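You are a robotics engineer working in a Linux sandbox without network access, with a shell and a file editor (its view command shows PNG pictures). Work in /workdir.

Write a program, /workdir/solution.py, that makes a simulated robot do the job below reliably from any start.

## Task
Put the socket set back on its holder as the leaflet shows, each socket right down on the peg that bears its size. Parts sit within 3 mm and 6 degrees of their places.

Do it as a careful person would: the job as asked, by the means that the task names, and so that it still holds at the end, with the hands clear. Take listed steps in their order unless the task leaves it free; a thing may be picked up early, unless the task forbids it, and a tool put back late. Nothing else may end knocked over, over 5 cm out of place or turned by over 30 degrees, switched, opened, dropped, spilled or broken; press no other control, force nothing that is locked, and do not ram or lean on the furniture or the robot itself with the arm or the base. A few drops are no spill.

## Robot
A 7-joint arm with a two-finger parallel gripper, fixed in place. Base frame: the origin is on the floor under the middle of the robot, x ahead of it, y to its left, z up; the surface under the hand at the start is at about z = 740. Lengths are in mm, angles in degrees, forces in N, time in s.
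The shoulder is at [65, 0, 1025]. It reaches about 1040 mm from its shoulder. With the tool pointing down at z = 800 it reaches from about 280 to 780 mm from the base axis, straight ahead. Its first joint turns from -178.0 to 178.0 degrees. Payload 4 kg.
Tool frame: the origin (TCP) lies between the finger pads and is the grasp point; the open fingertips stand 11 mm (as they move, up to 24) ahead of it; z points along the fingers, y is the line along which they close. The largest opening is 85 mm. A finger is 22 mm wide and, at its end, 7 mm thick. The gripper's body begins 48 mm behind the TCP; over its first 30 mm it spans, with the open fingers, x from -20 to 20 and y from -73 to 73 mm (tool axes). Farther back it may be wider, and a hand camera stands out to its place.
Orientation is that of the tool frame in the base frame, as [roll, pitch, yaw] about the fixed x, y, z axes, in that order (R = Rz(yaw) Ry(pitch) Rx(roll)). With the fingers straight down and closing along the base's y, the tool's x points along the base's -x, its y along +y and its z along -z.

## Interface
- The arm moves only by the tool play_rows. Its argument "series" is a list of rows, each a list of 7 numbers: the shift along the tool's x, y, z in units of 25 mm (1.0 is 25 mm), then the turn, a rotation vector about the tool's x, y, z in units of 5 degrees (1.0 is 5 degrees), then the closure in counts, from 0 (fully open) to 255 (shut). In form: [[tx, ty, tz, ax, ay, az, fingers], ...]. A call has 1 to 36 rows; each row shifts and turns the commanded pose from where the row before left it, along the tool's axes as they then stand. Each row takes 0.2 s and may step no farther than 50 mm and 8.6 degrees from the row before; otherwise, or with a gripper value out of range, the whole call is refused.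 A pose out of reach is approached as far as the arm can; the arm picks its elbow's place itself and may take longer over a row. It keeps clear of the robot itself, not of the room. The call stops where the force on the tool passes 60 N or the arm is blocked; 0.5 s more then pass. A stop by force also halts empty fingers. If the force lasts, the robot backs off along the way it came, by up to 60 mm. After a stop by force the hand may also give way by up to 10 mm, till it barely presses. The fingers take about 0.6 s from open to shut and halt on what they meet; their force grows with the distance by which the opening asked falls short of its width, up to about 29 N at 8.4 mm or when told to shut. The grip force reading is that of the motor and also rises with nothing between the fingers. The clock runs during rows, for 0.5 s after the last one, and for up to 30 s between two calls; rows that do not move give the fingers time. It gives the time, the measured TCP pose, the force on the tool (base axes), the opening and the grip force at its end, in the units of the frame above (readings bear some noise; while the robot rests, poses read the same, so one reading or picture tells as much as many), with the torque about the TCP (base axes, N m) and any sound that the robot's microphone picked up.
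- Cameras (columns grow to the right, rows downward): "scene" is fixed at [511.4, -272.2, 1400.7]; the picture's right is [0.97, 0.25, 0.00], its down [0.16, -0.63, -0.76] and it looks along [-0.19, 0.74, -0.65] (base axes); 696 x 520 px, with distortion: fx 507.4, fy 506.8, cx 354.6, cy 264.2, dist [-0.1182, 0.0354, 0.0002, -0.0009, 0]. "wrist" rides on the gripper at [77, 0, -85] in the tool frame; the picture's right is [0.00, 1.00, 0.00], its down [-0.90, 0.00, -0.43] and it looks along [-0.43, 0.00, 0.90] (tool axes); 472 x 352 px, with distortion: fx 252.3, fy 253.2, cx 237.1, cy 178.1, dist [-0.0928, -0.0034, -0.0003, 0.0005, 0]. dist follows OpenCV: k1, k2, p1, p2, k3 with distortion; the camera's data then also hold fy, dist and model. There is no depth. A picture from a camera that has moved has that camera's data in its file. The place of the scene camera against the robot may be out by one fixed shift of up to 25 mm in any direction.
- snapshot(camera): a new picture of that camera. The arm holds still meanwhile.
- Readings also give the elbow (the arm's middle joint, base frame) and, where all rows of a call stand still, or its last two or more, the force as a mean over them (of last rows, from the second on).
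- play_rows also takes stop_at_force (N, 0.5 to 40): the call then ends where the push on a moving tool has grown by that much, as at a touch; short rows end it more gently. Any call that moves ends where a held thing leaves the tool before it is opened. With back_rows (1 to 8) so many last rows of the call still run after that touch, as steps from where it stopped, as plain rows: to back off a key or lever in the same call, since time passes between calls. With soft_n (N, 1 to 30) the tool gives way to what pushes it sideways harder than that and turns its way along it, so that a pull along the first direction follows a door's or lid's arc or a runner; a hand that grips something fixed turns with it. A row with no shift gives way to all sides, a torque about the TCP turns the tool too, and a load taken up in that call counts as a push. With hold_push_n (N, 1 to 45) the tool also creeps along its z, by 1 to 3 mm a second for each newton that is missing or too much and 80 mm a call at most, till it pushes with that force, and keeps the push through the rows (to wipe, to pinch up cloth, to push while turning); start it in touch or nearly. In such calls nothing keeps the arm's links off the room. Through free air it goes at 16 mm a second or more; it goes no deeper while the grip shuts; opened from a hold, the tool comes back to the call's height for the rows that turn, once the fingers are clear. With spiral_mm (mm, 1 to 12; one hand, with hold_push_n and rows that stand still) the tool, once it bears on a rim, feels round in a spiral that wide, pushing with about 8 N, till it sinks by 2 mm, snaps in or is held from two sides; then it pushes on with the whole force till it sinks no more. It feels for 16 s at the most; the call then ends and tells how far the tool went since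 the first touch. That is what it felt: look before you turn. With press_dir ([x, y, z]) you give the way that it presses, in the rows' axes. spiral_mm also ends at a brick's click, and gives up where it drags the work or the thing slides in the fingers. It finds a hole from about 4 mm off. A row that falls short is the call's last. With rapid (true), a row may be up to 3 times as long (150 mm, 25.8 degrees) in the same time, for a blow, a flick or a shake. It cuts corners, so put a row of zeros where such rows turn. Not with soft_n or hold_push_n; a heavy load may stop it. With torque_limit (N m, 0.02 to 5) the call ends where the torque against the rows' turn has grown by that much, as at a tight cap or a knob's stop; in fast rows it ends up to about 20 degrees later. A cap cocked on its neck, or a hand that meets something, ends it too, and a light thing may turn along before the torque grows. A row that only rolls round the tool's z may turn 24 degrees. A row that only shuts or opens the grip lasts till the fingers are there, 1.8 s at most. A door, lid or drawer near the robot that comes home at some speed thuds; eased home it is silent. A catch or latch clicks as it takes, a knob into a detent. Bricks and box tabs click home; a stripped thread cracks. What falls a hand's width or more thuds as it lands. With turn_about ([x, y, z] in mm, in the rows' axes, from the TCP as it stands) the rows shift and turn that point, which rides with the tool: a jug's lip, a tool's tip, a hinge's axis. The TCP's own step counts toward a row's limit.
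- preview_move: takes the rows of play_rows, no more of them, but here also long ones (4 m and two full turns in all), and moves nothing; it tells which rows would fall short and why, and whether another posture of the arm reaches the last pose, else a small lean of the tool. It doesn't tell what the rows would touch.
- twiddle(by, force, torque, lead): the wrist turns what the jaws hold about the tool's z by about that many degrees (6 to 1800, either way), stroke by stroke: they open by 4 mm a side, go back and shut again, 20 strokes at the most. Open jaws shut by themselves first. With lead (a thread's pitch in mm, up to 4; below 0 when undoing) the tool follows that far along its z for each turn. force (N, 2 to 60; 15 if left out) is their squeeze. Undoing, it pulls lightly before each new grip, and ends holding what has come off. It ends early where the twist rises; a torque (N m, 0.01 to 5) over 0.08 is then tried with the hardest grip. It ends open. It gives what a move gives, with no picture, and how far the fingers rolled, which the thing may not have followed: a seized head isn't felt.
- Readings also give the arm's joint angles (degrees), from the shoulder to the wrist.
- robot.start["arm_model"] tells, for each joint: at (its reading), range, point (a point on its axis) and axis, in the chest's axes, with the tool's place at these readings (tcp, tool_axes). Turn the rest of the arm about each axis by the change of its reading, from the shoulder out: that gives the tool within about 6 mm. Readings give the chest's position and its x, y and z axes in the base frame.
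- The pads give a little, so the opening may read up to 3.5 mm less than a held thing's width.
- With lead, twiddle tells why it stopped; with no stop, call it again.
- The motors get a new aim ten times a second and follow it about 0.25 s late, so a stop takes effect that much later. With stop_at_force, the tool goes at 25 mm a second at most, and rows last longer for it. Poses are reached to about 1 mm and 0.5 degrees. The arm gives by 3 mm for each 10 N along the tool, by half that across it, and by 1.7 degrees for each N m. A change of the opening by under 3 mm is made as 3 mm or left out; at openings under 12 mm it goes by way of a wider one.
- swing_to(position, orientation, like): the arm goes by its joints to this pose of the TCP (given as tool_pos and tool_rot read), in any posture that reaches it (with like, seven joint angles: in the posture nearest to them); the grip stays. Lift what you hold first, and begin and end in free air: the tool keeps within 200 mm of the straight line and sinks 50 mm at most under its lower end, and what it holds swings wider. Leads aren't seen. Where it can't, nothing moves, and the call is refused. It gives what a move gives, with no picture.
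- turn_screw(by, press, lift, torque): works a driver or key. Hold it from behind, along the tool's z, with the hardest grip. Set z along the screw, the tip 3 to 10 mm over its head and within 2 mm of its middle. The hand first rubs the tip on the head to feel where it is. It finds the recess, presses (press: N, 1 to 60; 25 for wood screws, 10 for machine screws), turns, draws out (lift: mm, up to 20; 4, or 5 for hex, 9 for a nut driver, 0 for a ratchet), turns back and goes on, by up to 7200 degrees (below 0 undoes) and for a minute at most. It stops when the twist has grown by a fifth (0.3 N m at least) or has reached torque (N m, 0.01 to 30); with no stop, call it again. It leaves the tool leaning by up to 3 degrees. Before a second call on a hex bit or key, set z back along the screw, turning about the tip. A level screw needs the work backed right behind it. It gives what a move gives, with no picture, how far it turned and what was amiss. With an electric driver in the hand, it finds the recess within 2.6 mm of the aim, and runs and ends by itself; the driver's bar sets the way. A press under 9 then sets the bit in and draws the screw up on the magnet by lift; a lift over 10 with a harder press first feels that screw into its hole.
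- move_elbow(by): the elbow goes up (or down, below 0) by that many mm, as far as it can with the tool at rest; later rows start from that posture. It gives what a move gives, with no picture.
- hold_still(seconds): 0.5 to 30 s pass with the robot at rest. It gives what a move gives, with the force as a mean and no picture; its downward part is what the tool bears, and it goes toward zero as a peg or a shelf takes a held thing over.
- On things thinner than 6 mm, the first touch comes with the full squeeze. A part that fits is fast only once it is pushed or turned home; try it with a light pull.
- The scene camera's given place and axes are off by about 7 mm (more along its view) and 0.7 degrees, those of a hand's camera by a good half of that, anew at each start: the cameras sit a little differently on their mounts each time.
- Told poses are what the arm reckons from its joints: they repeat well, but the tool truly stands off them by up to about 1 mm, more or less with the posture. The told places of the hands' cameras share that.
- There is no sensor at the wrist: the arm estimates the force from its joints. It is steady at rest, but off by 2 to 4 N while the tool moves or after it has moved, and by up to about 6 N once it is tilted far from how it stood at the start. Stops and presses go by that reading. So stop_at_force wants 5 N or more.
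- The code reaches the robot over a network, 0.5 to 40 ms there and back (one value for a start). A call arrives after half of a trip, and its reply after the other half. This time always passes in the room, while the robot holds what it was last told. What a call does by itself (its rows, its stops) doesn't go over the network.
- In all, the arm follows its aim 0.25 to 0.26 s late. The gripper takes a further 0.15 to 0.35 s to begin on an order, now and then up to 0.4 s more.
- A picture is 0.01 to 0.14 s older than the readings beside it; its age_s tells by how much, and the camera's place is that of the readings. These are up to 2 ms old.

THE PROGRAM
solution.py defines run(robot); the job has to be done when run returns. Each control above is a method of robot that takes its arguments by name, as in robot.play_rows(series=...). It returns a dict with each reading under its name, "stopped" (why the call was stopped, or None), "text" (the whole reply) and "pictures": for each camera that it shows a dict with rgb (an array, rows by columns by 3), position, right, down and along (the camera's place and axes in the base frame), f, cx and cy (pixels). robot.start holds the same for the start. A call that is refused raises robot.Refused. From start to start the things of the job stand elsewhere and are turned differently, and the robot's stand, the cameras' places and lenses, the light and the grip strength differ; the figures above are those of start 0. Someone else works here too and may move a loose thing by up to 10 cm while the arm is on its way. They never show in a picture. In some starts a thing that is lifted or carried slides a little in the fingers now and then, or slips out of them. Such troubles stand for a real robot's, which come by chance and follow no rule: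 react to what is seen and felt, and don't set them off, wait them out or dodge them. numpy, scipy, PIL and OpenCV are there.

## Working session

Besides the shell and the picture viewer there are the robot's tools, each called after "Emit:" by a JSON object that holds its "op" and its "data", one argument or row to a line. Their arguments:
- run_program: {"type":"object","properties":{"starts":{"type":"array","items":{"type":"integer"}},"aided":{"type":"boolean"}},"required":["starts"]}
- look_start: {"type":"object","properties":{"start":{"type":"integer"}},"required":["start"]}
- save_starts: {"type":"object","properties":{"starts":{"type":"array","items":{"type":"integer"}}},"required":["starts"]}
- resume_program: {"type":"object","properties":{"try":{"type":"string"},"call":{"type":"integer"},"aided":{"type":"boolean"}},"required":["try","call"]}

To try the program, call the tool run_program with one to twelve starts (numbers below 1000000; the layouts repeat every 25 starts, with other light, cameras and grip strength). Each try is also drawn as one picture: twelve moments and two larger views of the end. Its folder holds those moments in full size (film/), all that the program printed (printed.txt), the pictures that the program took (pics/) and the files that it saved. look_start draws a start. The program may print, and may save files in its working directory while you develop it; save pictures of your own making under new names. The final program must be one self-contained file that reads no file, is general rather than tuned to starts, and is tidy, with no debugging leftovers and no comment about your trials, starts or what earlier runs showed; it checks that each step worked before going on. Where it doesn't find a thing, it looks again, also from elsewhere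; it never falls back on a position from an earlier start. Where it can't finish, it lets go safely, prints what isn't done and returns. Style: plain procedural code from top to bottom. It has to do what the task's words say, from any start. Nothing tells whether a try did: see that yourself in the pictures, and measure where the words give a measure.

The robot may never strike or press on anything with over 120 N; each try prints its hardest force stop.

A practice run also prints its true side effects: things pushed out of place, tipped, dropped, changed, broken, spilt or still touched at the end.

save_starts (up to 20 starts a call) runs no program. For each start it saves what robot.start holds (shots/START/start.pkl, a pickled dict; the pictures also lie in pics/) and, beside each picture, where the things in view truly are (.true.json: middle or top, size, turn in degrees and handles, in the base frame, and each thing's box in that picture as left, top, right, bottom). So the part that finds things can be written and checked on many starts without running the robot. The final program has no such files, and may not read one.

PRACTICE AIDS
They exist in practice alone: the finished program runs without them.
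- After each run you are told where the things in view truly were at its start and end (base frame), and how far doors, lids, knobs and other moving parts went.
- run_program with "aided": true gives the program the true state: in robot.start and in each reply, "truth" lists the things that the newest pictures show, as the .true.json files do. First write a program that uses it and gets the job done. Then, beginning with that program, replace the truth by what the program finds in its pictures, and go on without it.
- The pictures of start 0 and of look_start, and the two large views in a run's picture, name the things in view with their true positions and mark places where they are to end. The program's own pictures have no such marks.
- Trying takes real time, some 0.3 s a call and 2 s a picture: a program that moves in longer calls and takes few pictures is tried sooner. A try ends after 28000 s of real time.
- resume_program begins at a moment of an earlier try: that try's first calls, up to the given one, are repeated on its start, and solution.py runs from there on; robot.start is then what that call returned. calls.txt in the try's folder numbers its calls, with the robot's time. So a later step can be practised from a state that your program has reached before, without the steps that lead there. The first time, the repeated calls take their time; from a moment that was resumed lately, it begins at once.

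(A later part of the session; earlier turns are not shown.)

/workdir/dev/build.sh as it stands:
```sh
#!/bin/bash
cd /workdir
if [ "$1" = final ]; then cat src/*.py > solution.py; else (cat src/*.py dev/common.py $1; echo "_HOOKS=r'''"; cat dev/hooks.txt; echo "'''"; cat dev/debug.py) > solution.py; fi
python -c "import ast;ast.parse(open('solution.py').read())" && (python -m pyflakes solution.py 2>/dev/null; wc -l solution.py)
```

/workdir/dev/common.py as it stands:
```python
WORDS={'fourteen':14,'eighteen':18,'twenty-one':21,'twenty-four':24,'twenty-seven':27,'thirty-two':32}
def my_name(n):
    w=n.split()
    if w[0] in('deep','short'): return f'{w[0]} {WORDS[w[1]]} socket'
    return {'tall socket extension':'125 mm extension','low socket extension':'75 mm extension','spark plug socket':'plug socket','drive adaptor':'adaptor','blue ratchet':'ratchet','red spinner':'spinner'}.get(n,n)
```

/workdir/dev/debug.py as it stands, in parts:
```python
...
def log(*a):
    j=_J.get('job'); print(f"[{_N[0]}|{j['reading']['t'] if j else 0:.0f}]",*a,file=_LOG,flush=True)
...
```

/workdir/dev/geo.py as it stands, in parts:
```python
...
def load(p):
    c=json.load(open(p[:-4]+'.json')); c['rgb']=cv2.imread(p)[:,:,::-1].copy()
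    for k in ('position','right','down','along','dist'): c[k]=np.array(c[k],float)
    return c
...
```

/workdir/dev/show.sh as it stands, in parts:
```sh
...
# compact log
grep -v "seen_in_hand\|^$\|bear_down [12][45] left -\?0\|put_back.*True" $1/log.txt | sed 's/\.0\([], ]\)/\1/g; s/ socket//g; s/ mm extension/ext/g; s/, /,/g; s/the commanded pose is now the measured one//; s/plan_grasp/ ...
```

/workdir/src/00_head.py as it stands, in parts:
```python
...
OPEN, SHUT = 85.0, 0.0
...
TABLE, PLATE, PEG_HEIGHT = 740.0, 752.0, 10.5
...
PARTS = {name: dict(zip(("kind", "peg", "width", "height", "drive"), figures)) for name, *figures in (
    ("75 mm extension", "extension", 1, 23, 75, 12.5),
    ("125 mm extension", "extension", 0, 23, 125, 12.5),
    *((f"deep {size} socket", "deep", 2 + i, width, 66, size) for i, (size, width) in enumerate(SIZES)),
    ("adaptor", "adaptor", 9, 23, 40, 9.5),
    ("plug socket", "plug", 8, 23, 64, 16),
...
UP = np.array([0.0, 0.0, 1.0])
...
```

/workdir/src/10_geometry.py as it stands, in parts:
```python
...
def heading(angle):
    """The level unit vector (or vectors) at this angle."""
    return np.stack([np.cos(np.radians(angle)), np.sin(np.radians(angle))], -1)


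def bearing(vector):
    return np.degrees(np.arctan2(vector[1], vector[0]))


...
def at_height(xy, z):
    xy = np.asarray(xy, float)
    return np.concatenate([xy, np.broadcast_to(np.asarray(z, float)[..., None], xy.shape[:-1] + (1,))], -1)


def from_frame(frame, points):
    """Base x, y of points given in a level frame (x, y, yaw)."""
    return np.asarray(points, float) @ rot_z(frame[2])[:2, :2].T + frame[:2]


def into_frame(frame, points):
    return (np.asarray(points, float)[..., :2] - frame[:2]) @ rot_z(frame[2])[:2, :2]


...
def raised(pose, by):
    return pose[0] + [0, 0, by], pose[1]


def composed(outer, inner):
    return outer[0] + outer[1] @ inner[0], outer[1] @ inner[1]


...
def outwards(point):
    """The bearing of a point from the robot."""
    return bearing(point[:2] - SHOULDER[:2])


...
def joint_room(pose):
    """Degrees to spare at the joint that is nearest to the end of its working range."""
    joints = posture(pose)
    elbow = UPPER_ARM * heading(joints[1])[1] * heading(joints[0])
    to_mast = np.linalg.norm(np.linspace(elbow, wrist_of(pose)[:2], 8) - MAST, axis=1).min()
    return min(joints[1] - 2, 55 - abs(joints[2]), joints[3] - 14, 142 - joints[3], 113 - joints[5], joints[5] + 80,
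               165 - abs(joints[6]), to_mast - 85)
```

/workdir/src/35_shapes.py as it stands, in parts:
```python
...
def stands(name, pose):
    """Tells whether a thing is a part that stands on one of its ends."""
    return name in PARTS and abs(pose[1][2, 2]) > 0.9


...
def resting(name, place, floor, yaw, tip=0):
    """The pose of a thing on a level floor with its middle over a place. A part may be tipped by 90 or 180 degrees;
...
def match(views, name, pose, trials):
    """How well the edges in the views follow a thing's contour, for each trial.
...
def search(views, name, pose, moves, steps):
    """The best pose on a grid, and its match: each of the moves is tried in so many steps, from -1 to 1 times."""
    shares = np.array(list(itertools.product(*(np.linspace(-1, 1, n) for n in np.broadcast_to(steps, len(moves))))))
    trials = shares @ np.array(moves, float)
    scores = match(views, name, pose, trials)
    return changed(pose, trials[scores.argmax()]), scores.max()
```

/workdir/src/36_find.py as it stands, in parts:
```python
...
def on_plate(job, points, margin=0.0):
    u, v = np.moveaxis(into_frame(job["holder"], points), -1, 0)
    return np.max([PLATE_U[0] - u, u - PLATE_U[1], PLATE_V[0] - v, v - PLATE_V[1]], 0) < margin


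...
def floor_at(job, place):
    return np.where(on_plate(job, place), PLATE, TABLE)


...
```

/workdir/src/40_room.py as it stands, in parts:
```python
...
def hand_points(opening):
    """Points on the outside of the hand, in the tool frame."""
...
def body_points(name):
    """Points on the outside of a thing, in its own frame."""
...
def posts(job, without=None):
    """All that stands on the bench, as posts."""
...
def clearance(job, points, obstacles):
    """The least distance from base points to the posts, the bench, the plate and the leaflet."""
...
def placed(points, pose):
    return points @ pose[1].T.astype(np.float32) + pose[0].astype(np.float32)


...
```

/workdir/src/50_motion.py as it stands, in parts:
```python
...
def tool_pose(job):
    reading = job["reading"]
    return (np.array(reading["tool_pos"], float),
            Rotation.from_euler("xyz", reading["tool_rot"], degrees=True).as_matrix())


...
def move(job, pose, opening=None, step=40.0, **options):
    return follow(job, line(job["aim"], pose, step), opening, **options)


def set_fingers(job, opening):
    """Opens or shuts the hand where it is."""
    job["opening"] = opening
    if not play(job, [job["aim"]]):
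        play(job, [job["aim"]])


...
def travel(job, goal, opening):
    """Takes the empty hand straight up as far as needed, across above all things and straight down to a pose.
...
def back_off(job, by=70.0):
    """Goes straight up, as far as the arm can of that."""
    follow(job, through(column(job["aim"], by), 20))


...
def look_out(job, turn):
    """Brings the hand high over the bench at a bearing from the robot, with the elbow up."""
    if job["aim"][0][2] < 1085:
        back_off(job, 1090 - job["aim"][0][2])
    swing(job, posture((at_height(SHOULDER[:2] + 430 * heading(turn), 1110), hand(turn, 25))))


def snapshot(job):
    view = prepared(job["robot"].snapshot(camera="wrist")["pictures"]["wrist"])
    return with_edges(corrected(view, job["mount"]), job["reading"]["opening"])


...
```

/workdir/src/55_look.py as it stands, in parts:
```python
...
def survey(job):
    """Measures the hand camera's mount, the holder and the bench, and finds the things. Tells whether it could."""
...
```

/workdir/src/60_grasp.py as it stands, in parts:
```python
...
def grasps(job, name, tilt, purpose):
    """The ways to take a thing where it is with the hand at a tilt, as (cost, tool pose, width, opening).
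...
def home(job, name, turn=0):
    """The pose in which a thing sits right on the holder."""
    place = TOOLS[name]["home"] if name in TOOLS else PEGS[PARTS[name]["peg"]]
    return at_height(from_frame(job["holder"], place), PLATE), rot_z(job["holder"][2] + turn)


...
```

Emit:
{"op": "run_program", "data": {
  "starts": [2,11,13,18],
  "aided": true
}}

```text
start 2: the program ran to its end; ended at 2893 s after 2013 calls; force stops 0; side effects: set adaptor on the floor; picture: runs/026_start2/film.png
truly, at the start (base frame, mm): deep fourteen socket middle [607.0, 351.0, 773.0], turned 137.0 degrees; short fourteen socket middle [698.0, 443.0, 759.0], turned -125.0 degrees; deep eighteen socket middle [44.0, 550.0, 773.0], turned 157.0 degrees; short eighteen socket middle [456.0, 318.0, 759.0], turned 118.0 degrees; deep twenty-one socket middle [576.0, 409.0, 773.0], turned -180.0 degrees; short twenty-one socket middle [488.0, 263.0, 759.0], turned -16.0 degrees; deep twenty-four socket middle [61.0, 694.0, 773.0], turned -134.0 degrees; short twenty-four socket middle [297.0, 801.0, 759.0], turned 111.0 degrees; deep twenty-seven socket middle [161.0, 642.0, 773.0], turned -42.0 degrees; short twenty-seven socket middle [412.0, 211.0, 759.0], turned -12.0 degrees; deep thirty-two socket middle [463.0, 146.0, 773.0], turned -86.0 degrees; short thirty-two socket middle [-24.0, 627.0, 759.0], turned -19.0 degrees; tall socket extension middle [113.0, 514.0, 803.0], turned -85.0 degrees; low socket extension middle [224.0, 240.0, 778.0], turned 165.0 degrees; spark plug socket middle [283.0, 678.0, 772.0], turned 59.0 degrees; drive adaptor middle [-22.0, 538.0, 760.0], turned 47.0 degrees
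truly, at the end (base frame, mm): deep fourteen socket middle [327.0, 579.0, 785.0], turned -45.0 degrees; short fourteen socket middle [280.0, 532.0, 771.0], turned -135.0 degrees; deep eighteen socket middle [353.0, 553.0, 785.0], turned -135.0 degrees; short eighteen socket middle [306.0, 506.0, 771.0], turned 134.0 degrees; deep twenty-one socket middle [381.0, 524.0, 785.0], turned -46.0 degrees; short twenty-one socket middle [335.0, 478.0, 771.0], turned 45.0 degrees; deep twenty-four socket middle [413.0, 493.0, 785.0], turned 138.0 degrees; short twenty-four socket middle [366.0, 446.0, 771.0], turned 47.0 degrees; deep twenty-seven socket middle [447.0, 458.0, 785.0], turned 135.0 degrees; short twenty-seven socket middle [400.0, 412.0, 771.0], turned -46.0 degrees; deep thirty-two socket middle [485.0, 420.0, 785.0], turned -46.0 degrees; short thirty-two socket middle [438.0, 374.0, 771.0], turned -134.0 degrees; tall socket extension middle [276.0, 630.0, 815.0], turned -45.0 degrees; low socket extension middle [302.0, 604.0, 790.0], turned -45.0 degrees; spark plug socket middle [229.0, 583.0, 784.0], turned 44.0 degrees; drive adaptor middle [415.0, -29.0, 12.0], turned 19.0 degrees
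Not done: adaptor

start 11: the program ran to its end; ended at 4959 s after 3241 calls; force stops 0; side effects: set deep on the floor; picture: runs/026_start11/film.png
truly, at the start (base frame, mm): deep fourteen socket middle [633.0, 186.0, 773.0], turned -68.0 degrees; short fourteen socket middle [731.0, 315.0, 759.0], turned -55.0 degrees; deep eighteen socket middle [54.0, 565.0, 773.0], turned 155.0 degrees; short eighteen socket middle [515.0, 238.0, 759.0], turned -34.0 degrees; deep twenty-one socket middle [586.0, 231.0, 773.0], turned -122.0 degrees; short twenty-one socket middle [412.0, 225.0, 759.0], turned 95.0 degrees; deep twenty-four socket middle [125.0, 757.0, 773.0], turned -135.0 degrees; short twenty-four socket middle [300.0, 749.0, 759.0], turned -64.0 degrees; deep twenty-seven socket middle [213.0, 617.0, 773.0], turned -83.0 degrees; short twenty-seven socket middle [556.0, 122.0, 759.0], turned 168.0 degrees; deep thirty-two socket middle [466.0, 116.0, 773.0], turned -41.0 degrees; short thirty-two socket middle [15.0, 614.0, 759.0], turned 21.0 degrees; tall socket extension middle [276.0, 649.0, 803.0], turned -86.0 degrees; low socket extension middle [491.0, 192.0, 778.0], turned 115.0 degrees; spark plug socket middle [160.0, 661.0, 772.0], turned 85.0 degrees; drive adaptor middle [384.0, 665.0, 760.0], turned 53.0 degrees
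truly, at the end (base frame, mm): short fourteen socket middle [351.0, 532.0, 771.0], turned 45.0 degrees; deep eighteen socket middle [423.0, 553.0, 785.0], turned 136.0 degrees; short eighteen socket middle [377.0, 506.0, 771.0], turned 46.0 degrees; deep twenty-one socket middle [452.0, 524.0, 785.0], turned 135.0 degrees; short twenty-one socket middle [405.0, 477.0, 771.0], turned -135.0 degrees; deep twenty-four socket middle [484.0, 492.0, 785.0], turned 136.0 degrees; short twenty-four socket middle [437.0, 446.0, 771.0], turned -133.0 degrees; deep twenty-seven socket middle [518.0, 458.0, 785.0], turned 135.0 degrees; short twenty-seven socket middle [471.0, 411.0, 771.0], turned -133.0 degrees; deep thirty-two socket middle [556.0, 420.0, 785.0], turned 47.0 degrees; short thirty-two socket middle [509.0, 374.0, 771.0], turned 136.0 degrees; tall socket extension middle [347.0, 629.0, 815.0], turned -45.0 degrees; low socket extension middle [373.0, 603.0, 790.0], turned -43.0 degrees; spark plug socket middle [300.0, 583.0, 784.0], turned -45.0 degrees; drive adaptor middle [326.0, 557.0, 772.0], turned -45.0 degrees; blue ratchet middle [351.0, 438.0, 770.0], turned -45.0 degrees
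Not done: deep 14 socket

start 13: the program ran to its end; ended at 4576 s after 2853 calls; force stops 0; side effects: set deep on the floor; picture: runs/026_start13/film.png
truly, at the start (base frame, mm): deep fourteen socket middle [409.0, -258.0, 773.0], turned -145.0 degrees; short fourteen socket middle [585.0, -256.0, 759.0], turned -81.0 degrees; deep eighteen socket middle [316.0, 308.0, 773.0], turned -119.0 degrees; short eighteen socket middle [405.0, -116.0, 759.0], turned -119.0 degrees; deep twenty-one socket middle [743.0, -137.0, 773.0], turned 180.0 degrees; short twenty-one socket middle [460.0, -97.0, 759.0], turned -158.0 degrees; deep twenty-four socket middle [485.0, 440.0, 773.0], turned -166.0 degrees; short twenty-four socket middle [593.0, 318.0, 759.0], turned 118.0 degrees; deep twenty-seven socket middle [516.0, 327.0, 773.0], turned -127.0 degrees; short twenty-seven socket middle [327.0, -111.0, 759.0], turned 38.0 degrees; deep thirty-two socket middle [376.0, -199.0, 773.0], turned -4.0 degrees; short thirty-two socket middle [360.0, 386.0, 759.0], turned -64.0 degrees; tall socket extension middle [293.0, 209.0, 803.0], turned -129.0 degrees; low socket extension middle [536.0, -224.0, 778.0], turned -93.0 degrees; spark plug socket middle [450.0, 340.0, 772.0], turned 149.0 degrees; drive adaptor middle [421.0, 499.0, 760.0], turned -20.0 degrees
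truly, at the end (base frame, mm): deep fourteen socket middle [590.0, 178.0, 785.0], turned -91.0 degrees; short fourteen socket middle [524.0, 178.0, 771.0], turned 90.0 degrees; deep eighteen socket middle [590.0, 141.0, 785.0], turned 90.0 degrees; short eighteen socket middle [524.0, 141.0, 771.0], turned 1.0 degrees; deep twenty-one socket middle [590.0, 101.0, 785.0], turned -1.0 degrees; short twenty-one socket middle [524.0, 101.0, 771.0], turned 1.0 degrees; deep twenty-four socket middle [590.0, 56.0, 785.0], turned 90.0 degrees; short twenty-four socket middle [524.0, 56.0, 771.0], turned 89.0 degrees; short twenty-seven socket middle [524.0, 8.0, 771.0], turned -90.0 degrees; deep thirty-two socket middle [590.0, -46.0, 785.0], turned 90.0 degrees; short thirty-two socket middle [524.0, -46.0, 771.0], turned 91.0 degrees; tall socket extension middle [590.0, 250.0, 815.0], turned -91.0 degrees; low socket extension middle [590.0, 213.0, 790.0], turned -89.0 degrees; spark plug socket middle [524.0, 250.0, 784.0], turned -89.0 degrees; drive adaptor middle [524.0, 213.0, 772.0], turned -179.0 degrees; blue ratchet middle [459.0, 111.0, 770.0], turned -90.0 degrees
Not done: deep 27 socket

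start 18: the program ran to its end; ended at 3621 s after 2413 calls; force stops 0; side effects: none; picture: runs/026_start18/film.png
truly, at the start (base frame, mm): deep fourteen socket middle [378.0, 313.0, 773.0], turned 51.0 degrees; short fourteen socket middle [526.0, 459.0, 759.0], turned 19.0 degrees; deep eighteen socket middle [-34.0, 515.0, 773.0], turned 110.0 degrees; short eighteen socket middle [515.0, 310.0, 759.0], turned 67.0 degrees; deep twenty-one socket middle [454.0, 518.0, 773.0], turned -83.0 degrees; short twenty-one socket middle [441.0, 307.0, 759.0], turned 22.0 degrees; deep twenty-four socket middle [18.0, 650.0, 773.0], turned 28.0 degrees; short twenty-four socket middle [303.0, 673.0, 759.0], turned -122.0 degrees; deep twenty-seven socket middle [163.0, 683.0, 773.0], turned -8.0 degrees; short twenty-seven socket middle [492.0, 229.0, 759.0], turned -97.0 degrees; deep thirty-two socket middle [436.0, 168.0, 773.0], turned -86.0 degrees; short thirty-two socket middle [-100.0, 608.0, 759.0], turned 142.0 degrees; tall socket extension middle [79.0, 619.0, 803.0], turned -89.0 degrees; low socket extension middle [452.0, 395.0, 778.0], turned 68.0 degrees; spark plug socket middle [274.0, 745.0, 772.0], turned -161.0 degrees; drive adaptor middle [50.0, 750.0, 760.0], turned -86.0 degrees
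truly, at the end (base frame, mm): deep fourteen socket middle [291.0, 614.0, 785.0], turned -45.0 degrees; short fourteen socket middle [245.0, 567.0, 771.0], turned 136.0 degrees; deep eighteen socket middle [317.0, 588.0, 785.0], turned -44.0 degrees; short eighteen socket middle [271.0, 541.0, 771.0], turned 136.0 degrees; deep twenty-one socket middle [346.0, 560.0, 785.0], turned 47.0 degrees; short twenty-one socket middle [299.0, 513.0, 771.0], turned 137.0 degrees; deep twenty-four socket middle [377.0, 528.0, 785.0], turned 138.0 degrees; short twenty-four socket middle [331.0, 481.0, 771.0], turned -134.0 degrees; deep twenty-seven socket middle [412.0, 494.0, 785.0], turned -44.0 degrees; short twenty-seven socket middle [365.0, 447.0, 771.0], turned -44.0 degrees; deep thirty-two socket middle [450.0, 456.0, 785.0], turned -43.0 degrees; short thirty-two socket middle [403.0, 409.0, 771.0], turned 46.0 degrees; tall socket extension middle [241.0, 665.0, 815.0], turned -45.0 degrees; low socket extension middle [266.0, 638.0, 790.0], turned 135.0 degrees; spark plug socket middle [194.0, 618.0, 784.0], turned 137.0 degrees; drive adaptor middle [220.0, 592.0, 772.0], turned 45.0 degrees
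The socket set is back on its holder.
```

```bash
cd /workdir; for r in 026_start2 026_start11; do echo "--- $r"; grep "INJECT\|FIND\|CALL\|REFUSED\|FAILED\|NUDGE\|NONE\|put_back.*False\|set_down\|survey" runs/$r/log.txt | sed 's/\.0\([], ]\)/\1/g; s/ socket//g; s/ mm extension/ext/g; s/, /,/g; s/the commanded pose is now the measured one//; s/the force on the tool changed by as much as was asked.*tool got/TOUCH/; s/stopped in row//; s/the thing that was held has left the tool/LEFT/' | cut -c1-170 | uniq -f1 | head -70; done
```

```text
--- 026_start2
[60|100] survey True holder [275.88,630.38,-45.02] mount [2.51,-1.71,14.16,-0.06,-0.37,-0.17] missing []
[90|176] INJECT 75ext at uv [111,-68] z 838
[90|176] haul HAUL FAILED goal [68,58,0,52,-0,71,-23] q [59,46,-9,78,8,57,-45]
[146|253]   FIND 75ext [304,472,790] axis 0/90 true ([304,473,790],-121,0)
[273|422] INJECT deep 14 at uv [348,-13] z 852
[273|422] haul HAUL FAILED goal [65,54,0,56,0,69,70] q [34,48,-10,70,9,62,-45]
[286|440]   REFUSED swing_to it found no way there; nothing moved
[333|513]   FIND deep 14 [489,316,751] axis 51/0 true ([489,315,751],141,90)
[364|578] plan_grasp stand NONE
[379|608] set_down lie q [32,64,4,42,-4,74,2]
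[433|690] set_down stand q [48,47,-1,87,49,49,68]
[603|896] measure deep 24 2 views NONE
[657|968]   FIND deep 24 [60,612,773] axis 0/90 true ([60,612,773],-135,0)
[774|1126]   CALL play_rows 3  2: the held thing left the tool;  [2.6,-0.5,0.4] at [446,457,842] open 22.1 []
[855|1237] INJECT adaptor at uv [-128,-244] z 820
[855|1237] haul HAUL FAILED goal [71,50,0,72,-0,58,-78] q [86,47,-16,81,14,54,-35]
[856|1237]   CALL hold_still 0 None [3.6,-0.3,-0.6] at [13,549,820] open 0 ['heard: thud,thud,thud,thud']
[915|1323]   FIND adaptor NONE true ([415,-29,12],19,90)
[915|1323]   REFUSED swing_to it found no way there; nothing moved
[962|1402]   FIND adaptor NONE true ([415,-29,12],19,90)
[1054|1552]   REFUSED swing_to it found no way there; nothing moved
[1101|1624]   FIND adaptor NONE true ([415,-29,12],19,90)
[1101|1624] put_back adaptor False
[1660|2340]   FIND adaptor NONE true ([415,-29,12],19,90)
[1705|2411]   REFUSED swing_to it found no way there; nothing moved
[1752|2490]   FIND adaptor NONE true ([415,-29,12],19,90)
[1798|2562] put_back adaptor False
[1856|2646]   FIND adaptor NONE true ([415,-29,12],19,90)
[1856|2646]   REFUSED swing_to it found no way there; nothing moved
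[1903|2725]   FIND adaptor NONE true ([415,-29,12],19,90)
[1994|2872] put_back adaptor False
--- 026_start11
[59|96] survey True holder [346.63,629.66,-45.04] mount [3.62,4,2.94,0.13,-0.02,0.29] missing []
[79|148] INJECT 75ext at uv [119,-58] z 838
[79|148] haul HAUL FAILED goal [63,63,-0,41,-0,77,-18] q [55,51,-4,67,3,63,-19]
[134|222]   FIND 75ext [304,517,763] axis -165/-6 true ([304,515,762],-173,96)
[186|324] set_down stand q [56,58,-3,120,55,-64,-0]
[326|495]   CALL play_rows 1 None [1.4,-0.8,-1.4] at [629,215,880] open 0 ['heard: thud,thud']
[326|498] INJECT deep 14 at uv [493,-93] z 880
[326|498] haul HAUL FAILED goal [60,60,0,44,0,75,68] q [20,49,-0,62,1,69,2]
[387|590]   FIND deep 14 NONE true ([996,123,11],113,90)
[574|884] put_back deep 14 False
[644|982]   FIND deep 14 NONE true ([996,123,11],113,90)
[763|1137] INJECT deep 24 at uv [-22,52] z 860
[763|1137] haul HAUL FAILED goal [54,53,0,60,10,64,-73] q [69,70,7,20,-1,83,-35]
[824|1231]   FIND deep 14 NONE true ([996,123,11],113,90)
[824|1231]   FIND deep 24 [155,875,757] axis 70/0 true ([156,874,757],160,90)
[853|1293] plan_grasp stand NONE
[853|1293] plan_grasp lie NONE
[853|1293] plan_nudge NUDGE deep 24 stroke [11.7,-13.5,0] yaw,tilt [84,30]
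[898|1377] plan_grasp stand NONE
[898|1377] plan_grasp lie NONE
[898|1377] plan_nudge NUDGE deep 24 stroke [11.9,-13.3,0] yaw,tilt [83,30]
[944|1459] plan_grasp stand NONE
[944|1459] plan_grasp lie NONE
[944|1459] plan_nudge NUDGE deep 24 stroke [12,-13.3,0] yaw,tilt [83,30]
[988|1540] plan_grasp stand NONE
[988|1540] plan_grasp lie NONE
[988|1540] plan_nudge NUDGE deep 24 stroke [10.9,-12.3,0] yaw,tilt [82,30]
[1070|1666] set_down stand q [16,57,0,56,-28,76,-68]
[1209|1846] INJECT deep 32 at uv [463,-231] z 856
[1209|1846] haul HAUL FAILED goal [40,57,-0,52,0,71,72] q [14,34,-5,97,4,49,-64]
[1273|1945]   FIND deep 14 NONE true ([996,123,11],113,90)
[1273|1945]   FIND deep 32 [533,65,762] axis 133/0 true ([532,65,762],44,91)
[1333|2055] set_down stand q [51,52,2,114,-57,-53,12]
[1405|2141] plan_grasp home NONE
[1405|2141] plan_grasp stand NONE
[1405|2141] plan_nudge NUDGE adaptor stroke [25.7,25.7,0] yaw,tilt [64,10]
[1422|2194] measure adaptor 2 views NONE
[1475|2264]   FIND deep 14 NONE true ([996,123,11],113,90)
[1475|2264]   FIND adaptor [411,694,760] axis 0/90 true ([411,695,760],53,0)
[1498|2314] INJECT adaptor at uv [35,-68] z 835
[1498|2314] haul HAUL FAILED goal [72,53,0,68,18,59,-96] q [85,53,27,68,-8,60,-80]
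[1560|2410]   FIND deep 14 NONE true ([996,123,11],113,90)
[1560|2410]   FIND adaptor [300,547,764] axis 114/0 true ([300,547,763],-155,90)
[1590|2476] plan_grasp stand NONE
[1590|2476] plan_grasp lie NONE
[1590|2476] plan_nudge NUDGE adaptor stroke [16.4,-0.5,0] yaw,tilt [36,0]
[1631|2570] plan_grasp stand NONE
[1659|2625] set_down lie q [82,46,-2,81,1,53,-1]
[1719|2710] set_down stand q [52,53,2,115,-57,-54,10]
[1964|3001] INJECT short 21 at uv [271,-149] z 823
[1964|3001] haul HAUL FAILED goal [54,50,-0,72,0,58,43] q [38,40,-6,93,6,47,28]
[2022|3085]   FIND deep 14 NONE true ([996,123,11],113,90)
[2022|3085]   FIND short 21 NONE true ([404,341,767],-135,90)
[2066|3154]   FIND deep 14 NONE true ([996,123,11],113,90)
[2066|3154]   FIND short 21 NONE true ([404,341,767],-135,90)
[2115|3238]   FIND deep 14 NONE true ([996,123,11],113,90)
[2115|3238]   FIND short 21 NONE true ([404,341,767],-135,90)
[2162|3317]   FIND deep 14 NONE true ([996,123,11],113,90)
[2162|3317]   FIND short 21 [405,340,767] axis -45/0 true ([404,341,767],-135,90)
[2178|3353] measure short 21 4 views NONE
[2234|3432]   FIND deep 14 NONE true ([996,123,11],113,90)
[2234|3432]   FIND short 21 NONE true ([404,341,767],-135,90)
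[2234|3432] put_back short 21 False
[2319|3549] INJECT short 27 at uv [450,-155] z 821
[2319|3549] haul HAUL FAILED goal [43,47,-0,79,-5,51,58] q [17,42,-5,90,1,44,36]
[2380|3642]   FIND deep 14 NONE true ([996,123,11],113,90)
[2380|3642]   FIND short 21 NONE true ([404,341,767],-135,90)
[2380|3642]   FIND short 27 [604,175,759] axis 0/90 true ([603,175,759],-176,0)
[2434|3715]   CALL play_rows 1  1: the held thing left the tool;  [-2.2,-0.1,-0.1] at [470,412,814] open 22 []
[2469|3766] INJECT short 32 at uv [200,-182] z 823
```

```bash
cd /workdir && cat > dev/drops.py <<'E'
import sys,re,pickle,glob,numpy as np
exec(open('/workdir/dev/lib.py').read())
for run in sys.argv[1:]:
    L=open(f'runs/{run}/log.txt').read().split('\n'); d=pickle.load(open(f'runs/{run}/meta.pkl','rb')); job=d['job']; last=None; name=None; t0=0
    for i,l in enumerate(L):
        m=re.match(r'\[(\d+)\|(\d+)\] (.*)',l)
        if not m: continue
        c,t,s=int(m[1]),int(m[2]),m[3]
        if s.startswith('measure ') and 'views' in s: name=re.match(r'measure (.*) \d views',s)[1]
        if s.startswith('take True'): t0=t
        ev=None
        if 'left the tool' in s and float(re.search(r'open ([\d.]+)',s)[1])>=0 and not any('tips' in x for x in L[i+1:i+2]): ev='REAL',np.array(eval(re.search(r' at (\[.*?\])',s)[1]))
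        if s.startswith('INJECT'): ev='inj ',np.r_[from_frame(job['holder'],eval(re.search(r'uv (\[.*?\])',s)[1])),float(s.split()[-1])]
        if ev:
            f=next((x for x in L[i:i+40] if 'FIND '+name in x),'')
            tr=re.search(r'true (\(.*\))',f); tr=tr and eval(tr[1])
            pre=[m for m in d['meta'] if m['call']<=c and m['held']==name]
            low=placed(body_points(name),composed((ev[1],Rotation.from_euler('xyz',pre[-1]['reading']['tool_rot'],degrees=True).as_matrix()),pre[-1]['grip']))[:,2].min()-TABLE if pre else np.nan
            print(run[:3],run[9:],ev[0],f'{name[:9]:9s} dt {t-t0:3d} uv {into_frame(job["holder"],ev[1]).round()} low {low:.0f}','PLATE' if on_plate(job,ev[1]) else '',tr and f'-> {np.linalg.norm(np.array(tr[0][:2])-ev[1][:2]):.0f}mm z{tr[0][2]:.0f} tilt {tr[2]} uv {into_frame(job["holder"],np.array(tr[0])).round()}')
E
python dev/drops.py $(cd runs; ls -d 02[2346]_*) 2>&1 | cut -c1-140
```

```text
022 1 REAL 75 mm ext dt   4 uv [193.  -0.] low 147 PLATE -> 80mm z751 tilt 93 uv [202.  79.]
022 1 REAL deep 24 s dt   2 uv [-83. -56.] low 159  -> 72mm z757 tilt 90 uv [-147.  -24.]
022 1 REAL deep 32 s dt   0 uv [ 332. -284.] low 78  -> 3mm z773 tilt 0 uv [ 333. -287.]
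022 1 REAL ratchet   dt  13 uv [ 104. -130.] low nan PLATE None
022 6 REAL deep 18 s dt   0 uv [ -70. -253.] low 81  -> 1mm z773 tilt 0 uv [ -71. -254.]
022 6 REAL deep 18 s dt   5 uv [ -11. -118.] low 94 PLATE -> 145mm z753 tilt 90 uv [-156. -121.]
022 6 REAL deep 18 s dt   0 uv [-107. -171.] low 46  -> 9mm z753 tilt 90 uv [-104. -163.]
022 6 REAL deep 27 s dt   0 uv [-79. -47.] low 150  -> 248mm z759 tilt 90 uv [-251. -225.]
022 7 REAL 75 mm ext dt   2 uv [218. -74.] low 153 PLATE -> 101mm z763 tilt 95 uv [ 145. -144.]
022 7 REAL 75 mm ext dt   2 uv [  11. -184.] low 117 PLATE -> 122mm z762 tilt 96 uv [ 101. -102.]
022 7 REAL plug sock dt   0 uv [-107. -179.] low 59  -> 44mm z752 tilt 90 uv [-130. -142.]
022 7 REAL short 14  dt   8 uv [120. -51.] low 92 PLATE -> 49mm z763 tilt 90 uv [162. -25.]
022 7 REAL ratchet   dt   0 uv [ 414. -137.] low nan  None
022 7 REAL ratchet   dt   0 uv [ 425. -103.] low nan  None
022 8 REAL short 21  dt   2 uv [ 304. -164.] low 60 PLATE -> 23mm z771 tilt 0 uv [ 320. -180.]
022 8 REAL short 24  dt   2 uv [-30.  46.] low 116  -> 395mm z757 tilt 90 uv [-362.  259.]
022 8 REAL ratchet   dt   0 uv [ 402. -173.] low nan  None
024 1 REAL short 18  dt   0 uv [349. -52.] low 44  -> 17mm z759 tilt 0 uv [358. -37.]
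024 1 REAL short 21  dt   0 uv [ 346. -120.] low 46  -> 45mm z755 tilt 90 uv [354. -75.]
024 6 REAL short 18  dt   0 uv [209. -94.] low 45 PLATE -> 31mm z771 tilt 0 uv [239. -86.]
024 7 REAL short 32  dt   0 uv [  24. -243.] low 52  -> 41mm z759 tilt 0 uv [ -13. -263.]
024 8 REAL deep 14 s dt   0 uv [74.  0.] low 44 PLATE -> 21mm z763 tilt 90 uv [ 89. -15.]
024 8 REAL spinner   dt   0 uv [  62. -285.] low nan  None
026 11 inj  75 mm ext dt   6 uv [119. -58.] low 45 PLATE -> 86mm z762 tilt 96 uv [  51. -111.]
026 11 inj  deep 14 s dt   3 uv [493. -93.] low 74  -> 378mm z11 tilt 90 uv [817. 101.]
026 11 inj  deep 24 s dt   6 uv [-22.  52.] low 55  -> 286mm z757 tilt 90 uv [-308.   38.]
026 11 inj  deep 32 s dt   3 uv [ 463. -231.] low 52  -> 77mm z762 tilt 91 uv [ 531. -268.]
026 11 inj  adaptor   dt   9 uv [ 35. -68.] low 61 PLATE -> 25mm z763 tilt 90 uv [ 26. -91.]
026 11 inj  short 21  dt   4 uv [ 271. -149.] low 45 PLATE -> 30mm z767 tilt 90 uv [ 245. -163.]
026 11 inj  short 27  dt   3 uv [ 450. -155.] low 45  -> 55mm z759 tilt 0 uv [ 503. -140.]
026 11 inj  short 32  dt   9 uv [ 200. -182.] low 46 PLATE -> 15mm z771 tilt 0 uv [ 197. -167.]
026 13 inj  deep 18 s dt   8 uv [110.   0.] low 44 PLATE -> 6mm z790 tilt 12 uv [116.   2.]
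026 13 inj  deep 21 s dt   6 uv [220. -17.] low 45 PLATE -> 93mm z767 tilt 90 uv [284. -84.]
026 13 inj  deep 27 s dt   8 uv [240. -13.] low 88 PLATE -> 492mm z19 tilt 90 uv [ 711. -156.]
026 13 inj  deep 32 s dt   4 uv [425. -67.] low 44  -> 58mm z762 tilt 90 uv [474. -35.]
026 13 inj  plug sock dt   3 uv [ -67. -119.] low 46  -> 89mm z752 tilt 90 uv [ -93. -204.]
026 13 inj  short 18  dt   5 uv [ 182. -195.] low 45 PLATE -> 32mm z759 tilt 0 uv [ 209. -212.]
026 13 inj  short 32  dt   5 uv [ 106. -256.] low 45  -> 56mm z762 tilt 90 uv [  88. -309.]
026 13 REAL short 32  dt  31 uv [298. -66.] low 53 PLATE None
026 18 inj  75 mm ext dt   5 uv [53. -5.] low 45 PLATE -> 37mm z762 tilt 96 uv [ 60. -41.]
026 18 inj  125 mm ex dt   5 uv [ -30. -108.] low 46  -> 97mm z750 tilt 92 uv [-115. -154.]
026 18 inj  deep 14 s dt   4 uv [241. -51.] low 45 PLATE -> 89mm z763 tilt 90 uv [ 287. -127.]
026 18 inj  deep 18 s dt   5 uv [ -34. -166.] low 52  -> 92mm z753 tilt 90 uv [-119. -132.]
026 18 inj  deep 21 s dt   3 uv [168.  48.] low 66  -> 60mm z755 tilt 90 uv [140. 100.]
026 18 inj  adaptor   dt   4 uv [-138. -103.] low 46  -> 86mm z752 tilt 90 uv [-224.  -96.]
026 18 REAL short 21  dt   0 uv [191. -86.] low 44 PLATE -> 70mm z767 tilt 90 uv [ 196. -156.]
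026 18 REAL short 21  dt   6 uv [ 311. -151.] low 50 PLATE -> 98mm z755 tilt 90 uv [ 408. -168.]
026 2 inj  75 mm ext dt   5 uv [111. -68.] low 45 PLATE -> 31mm z790 tilt 0 uv [131. -91.]
026 2 inj  deep 14 s dt   4 uv [348. -13.] low 46  -> 65mm z751 tilt 90 uv [374. -72.]
026 2 inj  adaptor   dt   3 uv [-128. -244.] low 46  -> 704mm z12 tilt 90 uv [ 565. -368.]
```

```bash
cd /workdir && cat > dev/droptest.py <<'E'

import random as _random
def _sync(job):
    job['robot'].snapshot(camera='scene')
    for n,t in _T.items():
        if n in PARTS:
            c=np.array(t['centre']); 
            if c[2]<700: job['places'].pop(n,None)
            else: job['places'][n]=resting(n,c[:2],float(floor_at(job,c[:2])),t['yaw'],0 if t['tilt']<20 else 90)
def run(robot):
    job = dict(robot=robot, reading=robot.start, opening=OPEN, mount=np.zeros(6), places={}, clutter=[], done=set(), held=None, tried=[], scans=0)
    job["aim"] = tool_pose(job)
    if not survey(job): return
    rng=_random.Random(int(job['holder'][0]*100)); k=rng.randrange(4)
    for n in PARTS:
        k+=1; step,h=((24,45),(12,45),(6,45),(12,25))[k%4]
        _sync(job)
        if n not in job['places'] or not stands(n,job['places'][n]): continue
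        g=grasps(job,n,0,'home')
        if not g: continue
        _,tool,width,opening=g[0]; p=job['places'][n]; obs=posts(job,n)
        pts=np.concatenate([placed(body_points(n),p),placed(hand_points(round(width))[::3],tool)])
        b=bearing(home(job,n)[0]-p[0]); dirs=[at_height(heading(b+a),0) for a in (0,20,-20,40,-40,60,-60,90,-90,120,-120,180)]
        dirs=[d for d in dirs if min(clearance(job,pts+s*d+h*UP,obs) for s in np.arange(0,8*step+10,12))>6 and joint_room((tool[0]+8*step*d+h*UP,tool[1]))>0]
        if not dirs or not travel(job,raised(tool,70),opening) or not move(job,tool,step=12): continue
        set_fingers(job,SHUT); move(job,raised(tool,h),step=12)
        if abs(job['reading']['opening']-width)>4: back_off(job); continue
        d=tool[1].T@dirs[0]*step/25; c=float(round((OPEN-width-8)*3))
        job['reading']=robot.play_rows(series=[[*map(float,d),0,0,0,255.0 if i<2 else c] for i in range(8)]); job['aim']=tool_pose(job); job['opening']=width+8
        at=p[0]+dirs[0]*step*3.5
        back_off(job,60); job['reading']=robot.hold_still(seconds=4); look_out(job,outwards(at)); snapshot(job); t=_T.get(n); _sync(job); t=t or _T.get(n)
        log('DROP',n.replace(' ','_'),step*5,h,int(on_plate(job,at,10)),*((round(np.linalg.norm(np.array(t['centre'][:2])-at[:2])),t['centre'][2],t['tilt']) if t else (999,0,90)))
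E
dev/build.sh dev/droptest.py
```

```text
1978 solution.py
```

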